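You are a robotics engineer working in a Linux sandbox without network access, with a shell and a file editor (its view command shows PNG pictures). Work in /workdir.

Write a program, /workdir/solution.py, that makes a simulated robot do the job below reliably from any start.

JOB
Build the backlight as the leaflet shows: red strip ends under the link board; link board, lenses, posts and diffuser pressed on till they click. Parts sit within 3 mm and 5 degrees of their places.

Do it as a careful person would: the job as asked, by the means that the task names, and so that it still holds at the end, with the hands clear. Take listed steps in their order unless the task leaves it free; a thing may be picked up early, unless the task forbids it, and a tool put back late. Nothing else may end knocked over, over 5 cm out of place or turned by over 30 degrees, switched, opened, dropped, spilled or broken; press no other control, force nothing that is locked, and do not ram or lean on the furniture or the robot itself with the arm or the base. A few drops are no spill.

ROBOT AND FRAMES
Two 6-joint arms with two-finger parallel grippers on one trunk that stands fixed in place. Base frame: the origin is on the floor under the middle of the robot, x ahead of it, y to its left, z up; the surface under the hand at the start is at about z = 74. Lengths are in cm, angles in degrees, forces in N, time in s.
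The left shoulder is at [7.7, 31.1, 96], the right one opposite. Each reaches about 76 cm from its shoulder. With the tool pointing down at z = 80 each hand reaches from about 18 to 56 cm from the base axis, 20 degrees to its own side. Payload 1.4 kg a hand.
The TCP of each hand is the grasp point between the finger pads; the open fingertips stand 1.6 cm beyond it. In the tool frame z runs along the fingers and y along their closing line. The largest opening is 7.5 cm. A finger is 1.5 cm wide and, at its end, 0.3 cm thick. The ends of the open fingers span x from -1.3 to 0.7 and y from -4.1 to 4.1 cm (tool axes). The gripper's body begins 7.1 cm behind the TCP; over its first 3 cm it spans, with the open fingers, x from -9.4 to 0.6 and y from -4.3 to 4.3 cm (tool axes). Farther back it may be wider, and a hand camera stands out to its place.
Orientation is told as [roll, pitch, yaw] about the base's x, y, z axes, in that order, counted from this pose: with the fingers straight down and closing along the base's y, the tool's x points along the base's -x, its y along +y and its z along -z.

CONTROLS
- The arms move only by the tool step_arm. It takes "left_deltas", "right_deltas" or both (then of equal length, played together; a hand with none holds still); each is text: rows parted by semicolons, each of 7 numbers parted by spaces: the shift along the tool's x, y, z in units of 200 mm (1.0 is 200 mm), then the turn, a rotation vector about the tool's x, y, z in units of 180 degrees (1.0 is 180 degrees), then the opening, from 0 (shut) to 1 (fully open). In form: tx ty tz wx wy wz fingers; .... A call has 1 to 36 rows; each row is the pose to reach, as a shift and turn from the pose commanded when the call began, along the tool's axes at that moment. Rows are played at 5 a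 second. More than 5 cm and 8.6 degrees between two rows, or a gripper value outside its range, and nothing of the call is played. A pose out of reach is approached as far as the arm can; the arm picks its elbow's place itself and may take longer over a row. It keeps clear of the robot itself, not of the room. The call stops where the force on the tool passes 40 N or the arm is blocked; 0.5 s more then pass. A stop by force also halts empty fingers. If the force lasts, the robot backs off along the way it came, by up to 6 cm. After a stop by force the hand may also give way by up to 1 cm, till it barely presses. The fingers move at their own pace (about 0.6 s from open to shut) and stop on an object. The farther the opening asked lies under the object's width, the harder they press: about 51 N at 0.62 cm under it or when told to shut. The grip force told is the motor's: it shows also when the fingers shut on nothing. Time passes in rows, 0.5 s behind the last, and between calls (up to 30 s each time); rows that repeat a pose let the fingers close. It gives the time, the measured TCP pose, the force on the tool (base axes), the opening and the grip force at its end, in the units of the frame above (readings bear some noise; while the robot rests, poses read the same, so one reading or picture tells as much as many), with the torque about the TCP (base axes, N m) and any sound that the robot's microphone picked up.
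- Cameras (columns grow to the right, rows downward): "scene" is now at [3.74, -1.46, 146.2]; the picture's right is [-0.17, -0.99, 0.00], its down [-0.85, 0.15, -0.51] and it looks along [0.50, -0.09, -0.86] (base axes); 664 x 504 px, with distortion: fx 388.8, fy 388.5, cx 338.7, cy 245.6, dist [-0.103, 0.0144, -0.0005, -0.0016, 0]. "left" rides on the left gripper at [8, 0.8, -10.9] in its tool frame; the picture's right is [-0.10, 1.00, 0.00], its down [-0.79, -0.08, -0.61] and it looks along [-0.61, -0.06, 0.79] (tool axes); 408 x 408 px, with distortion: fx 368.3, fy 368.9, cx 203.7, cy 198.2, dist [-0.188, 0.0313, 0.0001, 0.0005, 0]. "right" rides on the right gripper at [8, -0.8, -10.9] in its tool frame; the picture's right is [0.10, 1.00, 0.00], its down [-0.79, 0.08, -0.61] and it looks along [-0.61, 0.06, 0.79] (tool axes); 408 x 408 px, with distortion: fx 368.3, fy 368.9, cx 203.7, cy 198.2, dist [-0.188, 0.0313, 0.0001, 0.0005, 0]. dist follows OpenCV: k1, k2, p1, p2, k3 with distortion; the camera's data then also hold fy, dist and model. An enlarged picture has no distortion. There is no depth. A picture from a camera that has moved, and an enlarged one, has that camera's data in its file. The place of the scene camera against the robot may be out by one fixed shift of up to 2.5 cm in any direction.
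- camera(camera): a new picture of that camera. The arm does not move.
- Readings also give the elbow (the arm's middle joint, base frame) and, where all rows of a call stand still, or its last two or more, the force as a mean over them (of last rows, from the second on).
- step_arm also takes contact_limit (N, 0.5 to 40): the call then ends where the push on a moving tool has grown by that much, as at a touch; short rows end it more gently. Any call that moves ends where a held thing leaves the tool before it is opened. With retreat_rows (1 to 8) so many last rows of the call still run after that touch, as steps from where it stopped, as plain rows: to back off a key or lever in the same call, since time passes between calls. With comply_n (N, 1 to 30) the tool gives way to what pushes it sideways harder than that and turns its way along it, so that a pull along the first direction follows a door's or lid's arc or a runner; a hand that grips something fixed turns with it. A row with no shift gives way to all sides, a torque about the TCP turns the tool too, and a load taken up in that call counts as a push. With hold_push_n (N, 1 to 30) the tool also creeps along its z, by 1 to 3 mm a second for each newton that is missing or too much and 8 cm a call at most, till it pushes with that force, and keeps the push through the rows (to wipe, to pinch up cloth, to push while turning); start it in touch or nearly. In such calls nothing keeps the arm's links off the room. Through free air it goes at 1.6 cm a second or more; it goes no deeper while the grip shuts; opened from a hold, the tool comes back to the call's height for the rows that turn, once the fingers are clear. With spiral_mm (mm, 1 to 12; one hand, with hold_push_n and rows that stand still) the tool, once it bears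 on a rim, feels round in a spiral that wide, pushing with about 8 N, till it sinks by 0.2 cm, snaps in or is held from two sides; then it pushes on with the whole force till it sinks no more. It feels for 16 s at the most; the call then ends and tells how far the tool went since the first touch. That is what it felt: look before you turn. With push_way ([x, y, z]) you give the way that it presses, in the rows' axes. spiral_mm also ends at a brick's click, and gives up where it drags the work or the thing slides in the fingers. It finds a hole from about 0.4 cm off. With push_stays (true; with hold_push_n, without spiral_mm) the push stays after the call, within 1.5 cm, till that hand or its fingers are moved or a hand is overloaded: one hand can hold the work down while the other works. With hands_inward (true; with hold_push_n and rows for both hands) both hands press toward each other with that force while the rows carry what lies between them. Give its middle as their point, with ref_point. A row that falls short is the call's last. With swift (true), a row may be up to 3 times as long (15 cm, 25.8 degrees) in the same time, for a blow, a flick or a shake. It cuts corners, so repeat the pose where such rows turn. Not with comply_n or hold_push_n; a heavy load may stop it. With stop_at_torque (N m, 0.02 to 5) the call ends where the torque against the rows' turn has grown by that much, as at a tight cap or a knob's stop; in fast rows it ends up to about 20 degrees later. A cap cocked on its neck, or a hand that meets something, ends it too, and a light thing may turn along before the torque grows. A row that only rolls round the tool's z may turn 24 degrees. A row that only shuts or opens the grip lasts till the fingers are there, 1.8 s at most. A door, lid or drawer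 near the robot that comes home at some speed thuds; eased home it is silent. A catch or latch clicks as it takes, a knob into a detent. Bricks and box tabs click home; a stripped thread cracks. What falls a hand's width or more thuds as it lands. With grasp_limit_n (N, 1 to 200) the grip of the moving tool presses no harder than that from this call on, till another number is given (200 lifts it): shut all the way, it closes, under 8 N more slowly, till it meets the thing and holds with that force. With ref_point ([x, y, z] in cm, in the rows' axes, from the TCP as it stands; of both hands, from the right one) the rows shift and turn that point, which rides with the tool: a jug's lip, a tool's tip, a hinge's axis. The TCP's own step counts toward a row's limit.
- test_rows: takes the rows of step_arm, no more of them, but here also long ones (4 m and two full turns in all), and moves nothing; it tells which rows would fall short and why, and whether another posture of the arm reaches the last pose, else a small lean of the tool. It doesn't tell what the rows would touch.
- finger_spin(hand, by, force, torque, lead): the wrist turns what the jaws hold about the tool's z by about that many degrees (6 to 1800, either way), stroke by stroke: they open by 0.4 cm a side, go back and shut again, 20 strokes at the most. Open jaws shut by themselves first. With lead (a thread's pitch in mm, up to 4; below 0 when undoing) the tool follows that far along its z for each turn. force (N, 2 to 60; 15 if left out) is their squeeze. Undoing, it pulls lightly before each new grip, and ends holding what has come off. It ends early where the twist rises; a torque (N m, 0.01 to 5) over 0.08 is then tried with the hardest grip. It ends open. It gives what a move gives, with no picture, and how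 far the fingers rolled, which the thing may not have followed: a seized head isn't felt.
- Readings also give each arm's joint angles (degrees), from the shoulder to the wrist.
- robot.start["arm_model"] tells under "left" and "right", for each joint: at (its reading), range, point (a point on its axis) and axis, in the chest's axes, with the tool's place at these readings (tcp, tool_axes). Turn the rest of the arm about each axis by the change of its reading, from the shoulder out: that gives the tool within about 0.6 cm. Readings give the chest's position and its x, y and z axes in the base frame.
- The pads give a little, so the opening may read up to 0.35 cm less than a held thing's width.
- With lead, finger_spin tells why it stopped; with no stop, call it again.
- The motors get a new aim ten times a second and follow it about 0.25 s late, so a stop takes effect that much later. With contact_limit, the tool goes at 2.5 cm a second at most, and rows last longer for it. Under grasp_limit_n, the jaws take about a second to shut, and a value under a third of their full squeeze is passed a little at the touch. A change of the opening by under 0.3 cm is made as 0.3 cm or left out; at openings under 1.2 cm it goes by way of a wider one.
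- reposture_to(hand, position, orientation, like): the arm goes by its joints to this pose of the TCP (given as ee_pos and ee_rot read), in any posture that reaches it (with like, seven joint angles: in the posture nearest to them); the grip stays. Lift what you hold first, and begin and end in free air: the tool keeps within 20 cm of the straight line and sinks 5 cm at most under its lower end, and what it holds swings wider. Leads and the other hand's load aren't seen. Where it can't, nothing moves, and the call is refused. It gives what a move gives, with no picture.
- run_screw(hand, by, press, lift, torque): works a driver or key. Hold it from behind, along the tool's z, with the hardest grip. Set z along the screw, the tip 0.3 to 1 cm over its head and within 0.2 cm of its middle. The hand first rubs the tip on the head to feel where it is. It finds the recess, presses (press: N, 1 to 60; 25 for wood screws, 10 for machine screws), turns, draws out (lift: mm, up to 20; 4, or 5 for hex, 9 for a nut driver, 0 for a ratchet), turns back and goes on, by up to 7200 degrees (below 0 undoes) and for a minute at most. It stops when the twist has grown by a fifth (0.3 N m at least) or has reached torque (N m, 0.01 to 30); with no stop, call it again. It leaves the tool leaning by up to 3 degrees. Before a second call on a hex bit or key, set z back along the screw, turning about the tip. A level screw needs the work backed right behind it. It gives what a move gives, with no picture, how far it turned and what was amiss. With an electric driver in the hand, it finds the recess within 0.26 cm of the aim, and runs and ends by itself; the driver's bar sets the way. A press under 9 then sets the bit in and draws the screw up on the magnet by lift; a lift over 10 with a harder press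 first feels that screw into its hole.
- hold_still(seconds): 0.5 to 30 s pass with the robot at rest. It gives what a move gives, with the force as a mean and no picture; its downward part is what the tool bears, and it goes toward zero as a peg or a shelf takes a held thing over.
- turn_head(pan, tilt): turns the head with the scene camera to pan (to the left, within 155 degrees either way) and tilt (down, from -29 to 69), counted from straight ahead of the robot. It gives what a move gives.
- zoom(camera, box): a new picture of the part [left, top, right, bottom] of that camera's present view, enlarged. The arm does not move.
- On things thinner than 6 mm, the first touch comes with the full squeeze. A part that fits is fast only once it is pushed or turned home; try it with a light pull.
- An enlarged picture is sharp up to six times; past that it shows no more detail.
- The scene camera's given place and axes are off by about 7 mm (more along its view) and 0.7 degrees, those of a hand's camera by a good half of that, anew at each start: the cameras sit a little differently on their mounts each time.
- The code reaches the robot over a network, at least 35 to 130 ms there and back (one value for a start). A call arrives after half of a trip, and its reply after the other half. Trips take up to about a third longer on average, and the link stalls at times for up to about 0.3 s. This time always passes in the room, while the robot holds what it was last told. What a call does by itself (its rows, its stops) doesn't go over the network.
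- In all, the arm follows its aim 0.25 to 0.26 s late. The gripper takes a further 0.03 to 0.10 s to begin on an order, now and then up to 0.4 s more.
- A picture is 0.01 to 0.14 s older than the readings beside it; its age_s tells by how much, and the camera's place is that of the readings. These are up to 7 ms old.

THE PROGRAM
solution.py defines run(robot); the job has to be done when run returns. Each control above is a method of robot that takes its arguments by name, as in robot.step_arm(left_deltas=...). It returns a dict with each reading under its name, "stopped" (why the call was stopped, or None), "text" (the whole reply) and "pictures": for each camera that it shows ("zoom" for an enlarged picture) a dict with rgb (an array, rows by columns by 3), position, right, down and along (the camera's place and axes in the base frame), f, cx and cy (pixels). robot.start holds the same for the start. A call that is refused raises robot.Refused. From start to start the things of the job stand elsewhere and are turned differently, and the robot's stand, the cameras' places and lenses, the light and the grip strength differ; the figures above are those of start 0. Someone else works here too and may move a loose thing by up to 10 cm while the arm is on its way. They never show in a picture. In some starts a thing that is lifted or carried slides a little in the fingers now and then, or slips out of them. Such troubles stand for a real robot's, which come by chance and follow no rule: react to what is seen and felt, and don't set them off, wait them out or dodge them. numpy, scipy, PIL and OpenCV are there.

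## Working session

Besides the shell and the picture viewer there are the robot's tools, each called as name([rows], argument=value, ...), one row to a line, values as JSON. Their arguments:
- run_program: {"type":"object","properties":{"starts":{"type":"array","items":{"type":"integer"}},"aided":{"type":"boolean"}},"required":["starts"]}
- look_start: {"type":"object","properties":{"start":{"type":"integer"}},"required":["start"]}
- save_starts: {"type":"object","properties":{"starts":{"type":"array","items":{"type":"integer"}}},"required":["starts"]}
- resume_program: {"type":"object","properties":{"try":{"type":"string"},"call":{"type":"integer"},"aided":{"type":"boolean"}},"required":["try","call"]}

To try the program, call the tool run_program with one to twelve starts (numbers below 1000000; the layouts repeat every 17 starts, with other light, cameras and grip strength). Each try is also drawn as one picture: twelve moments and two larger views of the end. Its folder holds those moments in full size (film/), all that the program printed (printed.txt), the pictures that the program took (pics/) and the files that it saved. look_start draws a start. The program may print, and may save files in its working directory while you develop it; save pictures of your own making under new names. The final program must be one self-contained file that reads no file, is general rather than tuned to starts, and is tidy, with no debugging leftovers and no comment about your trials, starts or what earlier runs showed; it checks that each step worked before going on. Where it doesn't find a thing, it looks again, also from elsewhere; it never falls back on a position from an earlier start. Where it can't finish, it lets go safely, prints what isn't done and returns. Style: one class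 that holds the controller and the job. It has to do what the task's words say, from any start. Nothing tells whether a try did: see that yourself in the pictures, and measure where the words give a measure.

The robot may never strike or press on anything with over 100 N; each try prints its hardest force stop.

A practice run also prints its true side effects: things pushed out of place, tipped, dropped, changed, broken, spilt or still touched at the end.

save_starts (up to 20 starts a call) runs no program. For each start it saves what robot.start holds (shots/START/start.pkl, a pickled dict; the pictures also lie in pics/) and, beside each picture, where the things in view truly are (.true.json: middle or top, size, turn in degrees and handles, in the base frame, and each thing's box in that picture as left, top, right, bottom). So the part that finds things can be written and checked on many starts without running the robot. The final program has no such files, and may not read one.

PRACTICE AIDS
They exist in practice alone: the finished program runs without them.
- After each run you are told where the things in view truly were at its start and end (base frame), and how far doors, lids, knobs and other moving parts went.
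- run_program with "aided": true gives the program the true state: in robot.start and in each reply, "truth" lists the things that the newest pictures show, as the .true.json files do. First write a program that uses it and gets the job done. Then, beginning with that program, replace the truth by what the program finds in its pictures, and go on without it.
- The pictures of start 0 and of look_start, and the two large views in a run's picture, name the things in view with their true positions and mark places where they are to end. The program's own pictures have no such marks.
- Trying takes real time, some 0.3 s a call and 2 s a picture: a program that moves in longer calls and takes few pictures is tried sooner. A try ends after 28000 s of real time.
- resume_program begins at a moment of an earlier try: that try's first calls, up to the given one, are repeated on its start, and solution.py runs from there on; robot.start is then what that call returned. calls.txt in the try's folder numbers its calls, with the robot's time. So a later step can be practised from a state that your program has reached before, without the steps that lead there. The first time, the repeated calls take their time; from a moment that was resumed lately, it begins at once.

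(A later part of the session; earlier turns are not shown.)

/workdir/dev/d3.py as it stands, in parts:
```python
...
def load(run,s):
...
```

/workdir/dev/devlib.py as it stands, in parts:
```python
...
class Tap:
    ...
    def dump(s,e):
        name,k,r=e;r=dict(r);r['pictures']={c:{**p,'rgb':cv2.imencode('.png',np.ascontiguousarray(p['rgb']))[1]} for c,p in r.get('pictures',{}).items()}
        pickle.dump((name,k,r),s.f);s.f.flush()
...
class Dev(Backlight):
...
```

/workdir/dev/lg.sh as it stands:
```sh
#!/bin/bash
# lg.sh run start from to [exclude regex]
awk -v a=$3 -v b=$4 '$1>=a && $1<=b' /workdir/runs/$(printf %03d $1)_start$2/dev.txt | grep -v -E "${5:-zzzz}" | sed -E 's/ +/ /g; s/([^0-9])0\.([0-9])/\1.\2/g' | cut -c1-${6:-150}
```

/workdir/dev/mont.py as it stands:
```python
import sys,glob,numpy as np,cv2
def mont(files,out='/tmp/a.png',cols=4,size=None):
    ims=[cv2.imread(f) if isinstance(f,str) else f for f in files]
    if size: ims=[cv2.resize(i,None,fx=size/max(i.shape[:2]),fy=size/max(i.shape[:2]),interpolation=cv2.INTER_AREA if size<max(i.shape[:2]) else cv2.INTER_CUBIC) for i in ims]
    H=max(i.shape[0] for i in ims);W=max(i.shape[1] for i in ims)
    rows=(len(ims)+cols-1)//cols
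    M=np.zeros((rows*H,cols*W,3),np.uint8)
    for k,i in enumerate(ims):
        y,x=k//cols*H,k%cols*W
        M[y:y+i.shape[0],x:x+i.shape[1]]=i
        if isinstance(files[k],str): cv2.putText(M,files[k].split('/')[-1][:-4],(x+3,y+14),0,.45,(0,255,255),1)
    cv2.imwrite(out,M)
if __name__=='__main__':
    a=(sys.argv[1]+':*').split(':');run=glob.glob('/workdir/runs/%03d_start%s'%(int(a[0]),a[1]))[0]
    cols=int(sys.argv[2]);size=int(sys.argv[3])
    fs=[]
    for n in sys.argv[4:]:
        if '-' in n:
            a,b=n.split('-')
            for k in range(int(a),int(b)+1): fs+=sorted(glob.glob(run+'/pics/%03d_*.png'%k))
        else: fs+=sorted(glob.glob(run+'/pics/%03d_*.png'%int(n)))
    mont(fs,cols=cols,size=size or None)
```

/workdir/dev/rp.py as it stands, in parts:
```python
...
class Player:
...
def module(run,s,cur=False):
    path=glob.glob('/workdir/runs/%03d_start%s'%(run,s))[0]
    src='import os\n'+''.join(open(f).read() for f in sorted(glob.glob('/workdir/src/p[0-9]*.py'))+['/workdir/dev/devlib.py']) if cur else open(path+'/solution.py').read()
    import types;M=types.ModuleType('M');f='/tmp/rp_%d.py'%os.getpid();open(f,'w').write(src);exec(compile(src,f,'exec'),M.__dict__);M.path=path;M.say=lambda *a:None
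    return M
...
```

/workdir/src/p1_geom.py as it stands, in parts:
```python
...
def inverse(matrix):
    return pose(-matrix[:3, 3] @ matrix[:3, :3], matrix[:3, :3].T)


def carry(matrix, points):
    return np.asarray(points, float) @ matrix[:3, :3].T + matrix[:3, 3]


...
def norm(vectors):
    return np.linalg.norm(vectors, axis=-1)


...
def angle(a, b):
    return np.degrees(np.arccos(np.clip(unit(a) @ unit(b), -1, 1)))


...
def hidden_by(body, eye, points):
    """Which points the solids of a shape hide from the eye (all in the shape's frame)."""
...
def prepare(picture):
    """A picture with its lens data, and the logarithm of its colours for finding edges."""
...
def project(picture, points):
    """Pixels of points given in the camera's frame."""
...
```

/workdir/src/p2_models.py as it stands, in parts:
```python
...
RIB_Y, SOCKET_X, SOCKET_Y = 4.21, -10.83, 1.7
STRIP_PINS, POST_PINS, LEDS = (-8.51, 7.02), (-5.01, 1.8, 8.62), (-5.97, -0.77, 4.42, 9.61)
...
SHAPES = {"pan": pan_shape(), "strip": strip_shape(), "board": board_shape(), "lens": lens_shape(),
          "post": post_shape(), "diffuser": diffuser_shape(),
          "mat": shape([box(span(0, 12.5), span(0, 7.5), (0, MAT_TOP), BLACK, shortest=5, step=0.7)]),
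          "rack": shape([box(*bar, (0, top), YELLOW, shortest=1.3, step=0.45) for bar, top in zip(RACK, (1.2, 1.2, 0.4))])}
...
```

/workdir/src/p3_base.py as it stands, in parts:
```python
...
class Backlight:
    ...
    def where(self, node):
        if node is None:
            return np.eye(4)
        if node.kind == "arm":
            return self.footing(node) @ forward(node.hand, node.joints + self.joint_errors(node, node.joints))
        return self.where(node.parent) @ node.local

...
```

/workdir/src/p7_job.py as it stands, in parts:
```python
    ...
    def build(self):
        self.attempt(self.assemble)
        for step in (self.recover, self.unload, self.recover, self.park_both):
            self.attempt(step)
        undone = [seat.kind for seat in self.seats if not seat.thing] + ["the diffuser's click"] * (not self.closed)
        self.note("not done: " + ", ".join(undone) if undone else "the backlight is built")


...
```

View /workdir/runs/015_start33/film.png

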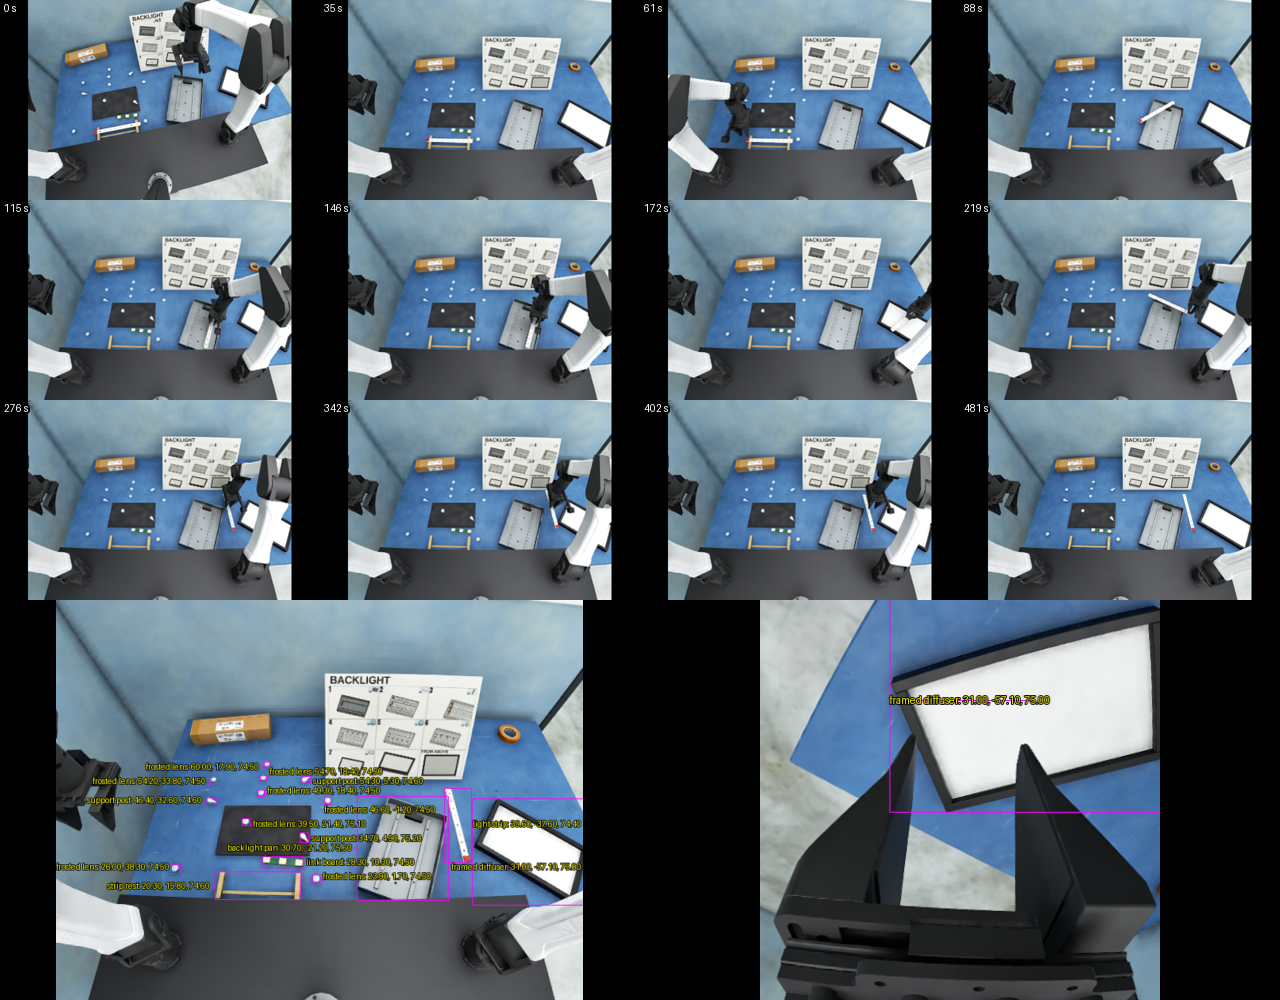

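```bash
cd /workdir/dev; cat q5.py h1.py h3.py; bash lg.sh 15 33 28 62 ' seat |obs' 150 | head -40; python3 q5.py 15 33 64,107,146
```

```text
"""q5.py run start call,call : overlays of fits at these pictures"""
from rp import *
import sys
run,st,ns=int(sys.argv[1]),sys.argv[2],[int(x) for x in sys.argv[3].split(',')]
M=module(run,st);globals().update({k:v for k,v in vars(M).items() if not k.startswith('__')})
from off import draw
ims=[];keep={}
class D(M.Dev):
    def compare(s,pic,node,*a,**k):
        f=M.Dev.compare(s,pic,node,*a,**k)
        if s.robot.n in ns: keep.setdefault(s.robot.n,(pic,{}))[1].setdefault(node.number,f)
        return f
play(M,D,max(ns)+1)
for n in ns:
    pic,fs=keep[n];ims.append(draw(pic,list(fs.values()),2)[...,::-1].copy());print(n,[(f.node.kind,round(f.share,2),f.count) for f in fs.values() if f])
mont([i[...,::-1].copy() for i in ims],cols=3,size=640)
"""collects held-part pictures: h1.py run starts -> /tmp/held_run_start.pk"""
from rp import *
import sys,copy
run_=int(sys.argv[1])
for s_ in sys.argv[2].split(','):
    M=module(run_,s_);globals().update({k:v for k,v in vars(M).items() if not k.startswith('__')})
    out=[]
    class D(M.Dev):
        def log(s,*a): pass
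        def check_hold(s,arm,pic):
            th=arm.grasp.thing
            if not hasattr(arm.grasp,'seq'): arm.grasp.seq=[];out.append((th.kind,s_,arm.hand,th.local.copy(),arm.grasp.seq))
            r=M.Backlight.check_hold(s,arm,pic)
            T=[t for t in s.robot.truth if NAMES.get(t['name'])==th.kind];P=[t for t in s.robot.truth if 'pan' in t['name']]
            if P: s.tp=true_pose(P[0])
            if not hasattr(s,'tp'): return r
            W=s.tp@inverse(s.where(s.pan))@s.where(arm);t=min(T,key=lambda t:norm(W[:3,3]-t['centre'])) if T else None
            arm.grasp.seq.append(dict(n=s.robot.n,pic=dict(rgb=cv2.imencode('.png',pic.rgb.astype(np.uint8))[1],position=pic.told[:3,3],right=pic.told[:3,0],down=pic.told[:3,1],along=pic.told[:3,2],f=pic.focal[0],fy=pic.focal[1],cx=pic.centre[0],cy=pic.centre[1],dist=pic.dist),
                cam=arm.camera.local.copy(),W=W,true=t,width=s.reply[arm.hand+'_width'],old=th.local.copy(),near=norm((W[:3,3]-s.tp[:3,3])[:2])<16 and W[2,3]<80))
            return r
    play(M,D);pickle.dump(out,open('/tmp/held_%d_%s.pk'%(run_,s_),'wb'));print(s_,len(out))
from h2 import *
kind=sys.argv[1];body=post() if kind=='post' else SHAPES[kind];c=body.corners;mid=(c.min(0)+c.max(0))/2
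R=collections=__import__('collections').defaultdict(list)
for k,st,hand,L,seq in DATA:
    for e in seq[:12]:
        if not e['true'] or not e['near']: continue
        pic=prepare({**e['pic'],'rgb':cv2.imdecode(e['pic']['rgb'],1)});half=e['width']/2-.04
        scr=[(FINGERS[k],pose(k*half*Y)) for k in(1,-1)]+[(PALM,np.eye(4))]
        L=e['old'];L=shifted(L,inverse(e['W'])[:3,:3]@(e['true']['centre']-carry(e['W']@L,mid)))
        f=match(pic,e['cam'],body,L,np.diag([.3]*3+[1.5]*3)**2,scr)
        if f and f.share>.8:
            los=unit(carry(L,mid)-e['cam'][:3,3]);S=np.linalg.inv(f.information+np.diag(1/np.array([.3]*3+[1.5]*3)**2))
            R[st,hand].append((f.twist[:3]@los,np.sqrt(los@S[:3,:3]@los),pic.focal[0],norm(carry(L,mid)-e['cam'][:3,3])))
for k,v in R.items(): print(kind,k,len(v),np.median(v,0),'%.2f'%np.std(v,0)[0])
28 51 peak strip .34
28 51 guess strip [53.93 -12.34 76.00] 10.11 .28
28 51 guess strip [53.99 -12.35 75.95] 9.98 .29
28 51 peak strip .33
28 51 guess strip [55.29 -39.66 85.26] 50.50 .09
28 51 guess strip [54.97 -39.43 85.62] 50.50 .08
28 51 guess strip [55.49 -39.82 85.02] 49.82 .09
28 51 guess strip [55.12 -39.54 85.44] 49.23 .10
28 51 peak strip .33
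28 51 guess strip [36.43 -59.20 75.58] 2.35 .24
28 51 peak strip .31
28 51 guess strip [55.71 -39.33 88.19] 68.97 .36
28 51 guess strip [55.33 -39.06 88.61] 68.97 .36
28 51 guess strip [56.09 -39.61 87.78] 68.97 .37
28 51 peak strip .31
28 51 guess strip [60.16 -18.39 94.00] .00 .43
28 51 peak strip .31
28 51 guess strip [53.44 -18.29 76.67] 14.08 .24
28 51 guess strip [53.50 -18.31 76.58] 13.94 .24
28 51 peak board .92
28 51 guess board [28.30 10.37 74.00] .00 .73
28 51 guess board [28.42 10.27 74.81] 91.10 .43
28 51 guess board [27.82 10.31 74.81] 91.10 .27
28 51 guess board [28.13 10.30 75.08] 180.00 .25
28 51 SURVEY moved False {'strip': 1}
28 51 ==== SEAT 0 strip
28 51 pick strip left [23.08 15.80 75.24] 8.55 19.33 1.28 [-10.76 .18 1.94] 11.01 False
35 66 at grasp [-.04 .03 -.08 .05 -.02 .08]
35 66 target err [.08 .05 -.05] tilt 0/0
36 68 width 1.29 [.02 .03 .08 -.03 -.02 -.09]
38 70 hold ((.93 85 1) (.91 85 1)) [.04 -.04 .12 .04 .48 -.14]
38 70 true err [.08 .09 -.08] tilt 0/0
38 70 holding inf (2.83 -15.06 0 [37.53 -19.18 77.20])
40 74 hold ((.99 84 0) (.99 85 0)) [-.00 -.00 .01 .03 -.05 .06]
40 74 true err [-.02 -.04 -.02] tilt 0/0
44 80 put [.12 .05 .03 .13 -.09 .04]
47 83 pick strip right [37.63 -19.24 77.20] -18.47 -17.89 1.80 [-1.52 .00 1.23] .14 False
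55 99 at grasp [.16 -.10 .05 .09 -.22 -.37]
55 99 target err [.01 .03 -.01] tilt 0/0
56 101 width 1.70 [.17 -.08 -.06 .24 .03 .36]
64 [('strip', np.float64(0.95), 91), ('pan', np.float64(0.91), 107)]
107 [('strip', np.float64(0.95), 96), ('pan', np.float64(0.89), 100)]
146 [('strip', np.float64(0.92), 79), ('pan', np.float64(0.75), 117)]
```

View /tmp/a.png

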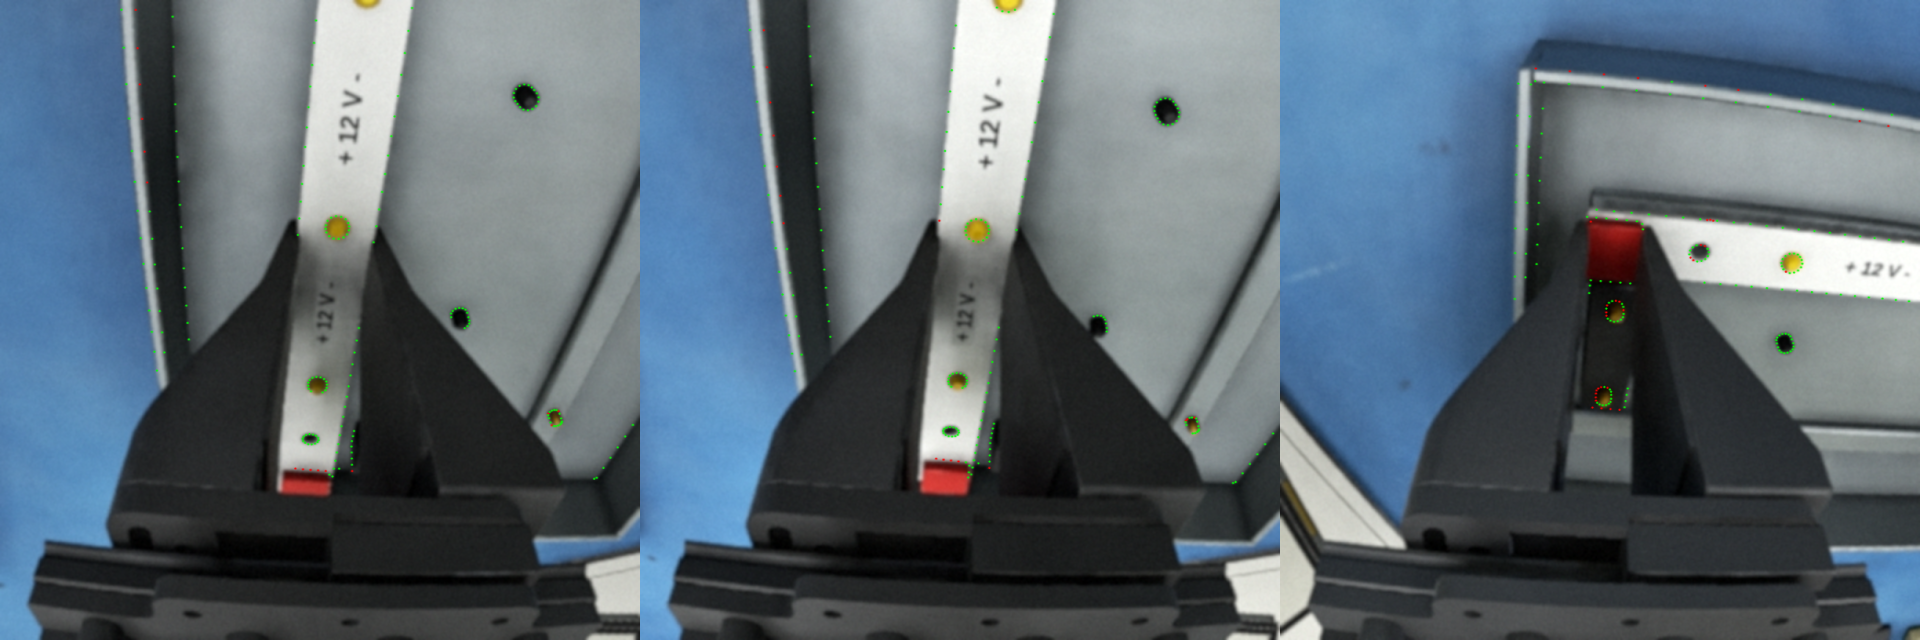

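```bash
cd /workdir/dev; cat h2.py off.py | head -80; cat par.json | head -50; python3 - <<'EOF'
import json,glob
t=json.load(open(sorted(glob.glob('/workdir/shots/0/pics/*scene*.true.json'))[0]))
t=t['things'] if isinstance(t,dict) else t
seen=set()
for x in t:
    if x['name'] not in seen: seen.add(x['name']);print(x)
EOF
```

```text
from off import *
DATA=[g for f in sorted(glob.glob('/tmp/held_*.pk')) for g in pickle.load(open(f,'rb')) if g[0]==sys.argv[1]]
def evaluate(body,prior=(0.1,0.05,0.1,1.5,1.5,1),show=(),verbose=False,least=.5,upto=99):
    E=[];ims=[];c=body.corners;mid=(c.min(0)+c.max(0))/2
    for kind,st,hand,L,seq in DATA:
        P=np.diag(np.square(prior));row=[]
        for e in seq[:upto]:
            pic=prepare({**e['pic'],'rgb':cv2.imdecode(e['pic']['rgb'],1)});half=e['width']/2-.04
            scr=[(FINGERS[k],pose(k*half*Y)) for k in(1,-1)]+[(PALM,np.eye(4))];fits=[]
            for doubt in(CREPT,SLID):
                S=P+np.diag(doubt**2);f=match(pic,e['cam'],body,L,S+np.diag([.02]*3+[.1]*3)**2,scr)
                if f and f.count>=24: f.S=S;fits.append(f)
            sh=0
            if fits:
                f=max(fits,key=lambda f:f.share-.06*(f is not fits[0]));sh=f.share
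                if (st,e['n']) in show: ims.append(draw(pic,[f],2))
                if sh>least: G=f.S@np.linalg.inv(np.eye(6)+f.information@f.S);L=nudged(L,G@f.pull);P=f.S-G@f.information@f.S
            if e['true']:
                W=e['W']@L;err=carry(W,mid)-e['true']['centre'];cam=e['W']@e['cam'];los=unit(carry(W,mid)-cam[:3,3])
                r=(sh,err@los,err@cam[:3,0],err@np.cross(los,cam[:3,0]),angle(W[:3,2],Z)-e['true']['tilt'])
                if e['near']: E.append(r)
                row.append('%.1f/%.1f/%.0f'%(sh,r[1] if e['near'] else 0,r[4]))
        if verbose: print(st,seq[0]['n'],' '.join(row).replace('0.','.')[:230])
    E=np.array(E);print('n',len(E),'median',np.median(E,0),'mad',1.48*np.median(abs(E-np.median(E,0)),0),'bad %.2f'%np.mean(abs(E[:,1])>.3))
    if ims: mont(ims,cols=4,size=480)
    return E
def post(shade=ANY,cr=1.0,drop=True,r0=.45,r1=.16,tipcr=0.):
    a=cone(0,0,(0,1.22),(.65,.65),shade,sides=24,step=.15,creases=cr);b=cone(0,0,(1.22,2.7),(r0,r1),shade,step=.15,creases=tipcr)
    if drop: b.edges=b.edges[b.edges[:,2]>1.23]
    return shape([a,b])
if __name__=='__main__':
    evaluate(SHAPES['post'])
    evaluate(post(),verbose=True,show={('18',n) for n in(408,429,433,439,452,460,558)}|{('22',n) for n in(549,553,582,586,608,658,662)}|{('20',n) for n in(551,586)})
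import os,glob,sys
os.environ['OFFLINE']='1';os.environ['OPENBLAS_NUM_THREADS']='1'
_f='/tmp/all_%d.py'%os.getuid();_s=''.join(open(f).read() for f in sorted(glob.glob('/workdir/src/p[0-9]*.py'))+['/workdir/dev/devlib.py']);open(_f,'w').write(_s);exec(compile(_s,_f,'exec'))
from mont import mont
def rundir(n,s): return glob.glob('/workdir/runs/%03d_start%s'%(n,s))[0]
def readlog(n,s,pics=True):
    f=open(rundir(n,s)+'/log.pk','rb');out=[]
    while True:
        try: name,k,r=pickle.load(f)
        except EOFError: return out
        if pics:
            for p in r['pictures'].values(): p['rgb']=cv2.imdecode(p['rgb'],1)
        out.append((name,k,r))
def truth(r):
    T=r.get('truth',[]);return T['things'] if isinstance(T,dict) else T
def rtool(r,h): return pose(r[h+'_ee_pos'],Rotation.from_euler('xyz',r[h+'_ee_rot'],degrees=True).as_matrix()@DOWN)
def draw(pic,fits,k=2):
    im=cv2.resize(np.clip(pic.rgb,0,255).astype(np.uint8)[...,::-1],None,fx=k,fy=k,interpolation=cv2.INTER_CUBIC)
    for f in fits:
        if f is None: continue
        for (u,v),g in zip(f.line.pixels,f.found):
            cv2.circle(im,(int((u+.5)*k*16-8),int((v+.5)*k*16-8)),12,(0,255,0) if g>.5 else (0,0,255),-1,cv2.LINE_AA,4)
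    return im
{"floor": 0.43967919596241994, "wall": 0.2610202252447977, "rib_y": 4.211206671306737, "ribtop": 1.0706065653140908, "p0": -8.521881670950403, "p1": 7.016371894012781, "pr": 0.20164877466061115, "pr2": 0.18720229092392915, "ph": 0.39085324893215745, "sx": -10.8306868370077, "sw": 0.7556870754084879, "sl": 2.446893783228239, "stop": 1.8068977993032351, "sy": 1.705344246873447, "sr": 0.2455261314415899, "sr2": 0.2537070513742513, "sh": 0.34230369463639493, "b0": -5.014903487727706, "b1": 1.802070040016879, "b2": 8.617929705786944, "br": 0.2575087185262234, "br2": 0.26366868230523594, "bh": 0.3980266353369445, "st": 0.15887667689254387, "h0": -8.461706682032823, "h1": 7.010086171956552, "hr": 0.2586805469495077, "l0": -5.96533979257876, "l1": -0.7700756481347213, "l2": 4.424471765854073, "l3": 9.6121317289932, "lr": 0.2696703067894451, "lr2": 0.28554407837169604, "lh": 0.10904260538433347, "r0": -11.394125680187832, "r1": -10.129600727652305, "rw": 0.7610742726328753, "rh": 0.7, "lens_r": 0.9, "lens_h": 0.818473096375829, "lens_r2": 0.55, "post_h": 1.2209343340203416, "post_r": 0.65, "cone_r": 0.452875293176891, "cone_r2": 0.15622522780584136, "bt": 0.29630638605300746, "bhy": 1.7046906041898144, "bhr": 0.28908487981006536, "k0": 0.8633361490532396, "k1": 3.314564001817275, "k2": 5.048327055448357, "kw": 0.7485215732444949, "kw0": 0.7529939860444507, "kh": 1.1, "kh0": 1.101508921305931, "rim": 1.1631640287919385, "sheet": 1.1013368875577716, "fx": 0.65, "fy": 0.0077597403456035425, "fb": -0.509219124164928, "fb2": -2.4317102428968864, "ft": 0.268003967366768, "ft2": 0.6752310346740943, "fz": 1.6000166928303776, "fx2": 0.6768080246112597}{'name': 'backlight pan', 'centre': [42.7, -17.6, 75.6], 'size': [27.0, 17.0, 3.2], 'yaw': -15.0, 'tilt': 0, 'foot_top_z': [74.0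, 77.2], 'box': [323, 190, 413, 304]}
{'name': 'light strip', 'centre': [32.3, 11.0, 75.6], 'size': [23.0, 1.8, 0.7], 'yaw': -90.0, 'tilt': 0, 'foot_top_z': [75.2, 75.9], 'box': [174, 289, 296, 317]}
{'name': 'link board', 'centre': [70.8, 15.1, 74.5], 'size': [1.6, 10.2, 1.1], 'yaw': 36.0, 'tilt': 0, 'foot_top_z': [74.0, 75.1], 'box': [195, 145, 234, 174]}
{'name': 'frosted lens', 'centre': [57.1, 23.9, 75.0], 'size': [1.8, 1.8, 1.1], 'yaw': 65.0, 'tilt': 37, 'foot_top_z': [73.8, 76.1], 'box': [170, 204, 179, 213]}
{'name': 'support post', 'centre': [36.4, 27.5, 74.6], 'size': [1.3, 1.3, 2.7], 'yaw': -21.0, 'tilt': 90, 'foot_top_z': [74.0, 75.3], 'box': [148, 289, 158, 303]}
{'name': 'framed diffuser', 'centre': [43.4, -49.9, 75.0], 'size': [27.8, 17.8, 2.0], 'yaw': -121.0, 'tilt': 0, 'foot_top_z': [74.0, 76.0], 'box': [441, 167, 545, 259]}
```

```bash
cd /workdir/dev; cat > u1.py <<'EOF'
"""collects every hand picture of a run with the poses known after it: /tmp/cal_run_start.pk"""
from rp import *
import sys
RUN=int(sys.argv[1])
for s_ in sys.argv[2].split(','):
    M=module(RUN,s_);globals().update({k:v for k,v in vars(M).items() if not k.startswith('__')})
    out=[]
    class P(Player):
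        def next(s): s.pos=s.f.tell();return Player.next(s)
    class D(M.Dev):
        pend=None
        def log(s,*a): pass
        def snap(s,arm,*a,**k):
            p=M.Dev.snap(s,arm,*a,**k);s.pend=(arm,s.robot.pos,s.robot.n,s.robot.truth);return p
        def call(s,c,**k):
            if s.pend:
                arm,pos,n,tr=s.pend;s.pend=None
                out.append(dict(n=n,pos=pos,path=M.path,start=s_,hand=arm.hand,cam=s.where(arm.camera),tool=s.where(arm),width=s.reply[arm.hand+'_width'],truth=tr,
                    things=[(t.kind,s.where(t),'held' if t.parent is arm else 'seated' if t.parent is s.pan else 'loose',t.number) for t in s.things()]))
            return M.Dev.call(s,c,**k)
    d=D(P(M.path))
    try: d.build()
    except (End,M.TimeUp): pass
    pickle.dump(out,open('/tmp/cal_%d_%s.pk'%(RUN,s_),'wb'));print(s_,len(out),flush=True)
EOF
(python3 u1.py 15 17,18,20,27 > /tmp/u1a.txt 2>&1 &) ; python3 u1.py 15 22,26,30,33; sleep 20; cat /tmp/u1a.txt
```

```text
22 243
26 156
30 109
33 118
17 143
18 226
20 193
```

```bash
cd /workdir/dev; cat > u2.py <<'EOF'
from off import *
CAL=[e for f in sorted(glob.glob('/tmp/cal_*.pk')) for e in pickle.load(open(f,'rb'))]
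def load(e):
    f=open(e['path']+'/log.pk','rb');f.seek(e['pos']);r=pickle.load(f)[2];p=next(iter(r['pictures'].values()));p['rgb']=cv2.imdecode(p['rgb'],1);return prepare(p)
if __name__=='__main__':
    feats={'led':[(x,0,.3) for x in LEDS],'hole':[(x,0,.18) for x in STRIP_PINS],'red':[(-10.76,0,.5)]}
    ims=[]
    for name,pts in feats.items():
        C=[]
        for e in CAL:
            for k,W,st,num in e['things']:
                if k!='strip': continue
                for p in pts:
                    q=carry(inverse(e['cam'])@W,p);los=carry(W,p)-e['cam'][:3,3]
                    if q[2]>5 and abs(q[0]/q[2])<.5 and -.5<q[1]/q[2]<-.1 and q[2]<19 and not any(kk in('lens','board') and norm(w[:3,3]-carry(W,p))<3.5 for kk,w,_,_ in e['things']): C.append((e,W,p,angle(los,-Z)))
        rng=np.random.default_rng(1);n=0
        for i in rng.permutation(len(C)):
            e,W,p,a=C[i];pic=load(e)
            if pic.focal[0]<(500 if name=='led' else 300): continue
            q=carry(inverse(e['cam'])@W,p);px=project(pic,q);h=int((.6 if name!='red' else 1.6)*pic.focal[0]/q[2])
            if (px<h).any() or (px>pic.size-h-1).any(): continue
            u,v=px.astype(int);im=cv2.resize(pic.rgb[v-h:v+h,u-h:u+h].astype(np.uint8),(240,240),interpolation=cv2.INTER_CUBIC)[...,::-1].copy()
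            cv2.putText(im,'%d f%d %s'%(a,pic.focal[0],e['start']),(2,14),0,.5,(255,0,255));ims.append(im);n+=1
            if n==6: break
    mont(ims,cols=6,size=240)
EOF
python3 u2.py; cat mont.py
```

```text
import sys,glob,numpy as np,cv2
def mont(files,out='/tmp/a.png',cols=4,size=None):
    ims=[cv2.imread(f) if isinstance(f,str) else f for f in files]
    if size: ims=[cv2.resize(i,None,fx=size/max(i.shape[:2]),fy=size/max(i.shape[:2]),interpolation=cv2.INTER_AREA if size<max(i.shape[:2]) else cv2.INTER_CUBIC) for i in ims]
    H=max(i.shape[0] for i in ims);W=max(i.shape[1] for i in ims)
    rows=(len(ims)+cols-1)//cols
    M=np.zeros((rows*H,cols*W,3),np.uint8)
    for k,i in enumerate(ims):
        y,x=k//cols*H,k%cols*W
        M[y:y+i.shape[0],x:x+i.shape[1]]=i
        if isinstance(files[k],str): cv2.putText(M,files[k].split('/')[-1][:-4],(x+3,y+14),0,.45,(0,255,255),1)
    cv2.imwrite(out,M)
if __name__=='__main__':
    a=(sys.argv[1]+':*').split(':');run=glob.glob('/workdir/runs/%03d_start%s'%(int(a[0]),a[1]))[0]
    cols=int(sys.argv[2]);size=int(sys.argv[3])
    fs=[]
    for n in sys.argv[4:]:
        if '-' in n:
            a,b=n.split('-')
            for k in range(int(a),int(b)+1): fs+=sorted(glob.glob(run+'/pics/%03d_*.png'%k))
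        else: fs+=sorted(glob.glob(run+'/pics/%03d_*.png'%int(n)))
    mont(fs,cols=cols,size=size or None)
```

View /tmp/a.png

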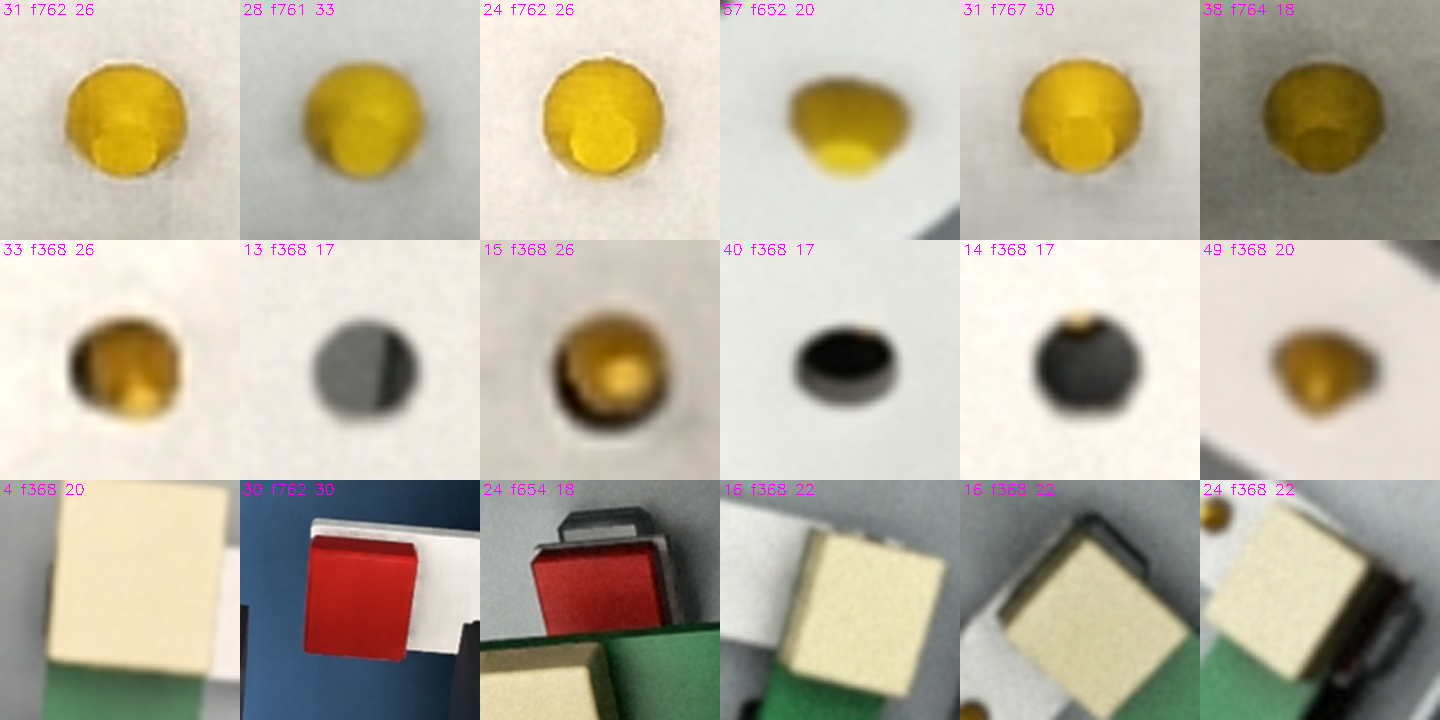

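```bash
cd /workdir/dev; cat > u3.py <<'EOF'
from u2 import *
feats={'pin':('pan',[(x,y,1.3) for x in STRIP_PINS for y in(-RIB_Y,RIB_Y)],.6,('strip',)),'sock':('pan',[(SOCKET_X,y,2) for y in(-1.7,1.7)],.6,('board',)),'ppin':('pan',[(x,0,.6) for x in POST_PINS],.6,('post',)),
 'board':('board',[(0,y,.4) for y in(-2,2)],1.8,())}
ims=[]
for name,(kind,pts,half,no) in feats.items():
    C=[]
    for e in CAL:
        for k,W,st,num in e['things']:
            if k!=kind: continue
            for p in pts:
                q=carry(inverse(e['cam'])@W,p);los=carry(W,p)-e['cam'][:3,3]
                if q[2]>5 and abs(q[0]/q[2])<.5 and -.5<q[1]/q[2]<-.08 and q[2]<21 and not any(kk in no and hidden_by(SHAPES[kk],carry(inverse(w),e['cam'][:3,3]),carry(inverse(w)@W,[p]))[0] or (kk in no and s=='seated' and norm(w[:3,3]-carry(W,p))<(12 if kk=='strip' else 3)) for kk,w,s,_ in e['things']): C.append((e,W,p,angle(los,-Z)))
    C.sort(key=lambda c:-c[3]);n=0;used=set();got=[]
    for e,W,p,a in C[::max(1,len(C)//60)]:
        pic=load(e);q=carry(inverse(e['cam'])@W,p);px=project(pic,q);h=int(half*pic.focal[0]/q[2])
        if (px<h).any() or (px>pic.size-h-1).any(): continue
        u,v=px.astype(int);im=cv2.resize((255*(pic.rgb[v-h:v+h,u-h:u+h]/255)**.7).astype(np.uint8),(240,240),interpolation=cv2.INTER_CUBIC)[...,::-1].copy()
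        cv2.putText(im,'%d f%d %s'%(a,pic.focal[0],e['start']),(2,14),0,.5,(255,0,255));got.append((h*(a+10),im))
    got.sort(key=lambda g:-g[0]);ims+=[g[1] for g in got[:6]]
mont(ims,cols=6,size=240)
EOF
python3 u3.py
```

```text
(no output)
```

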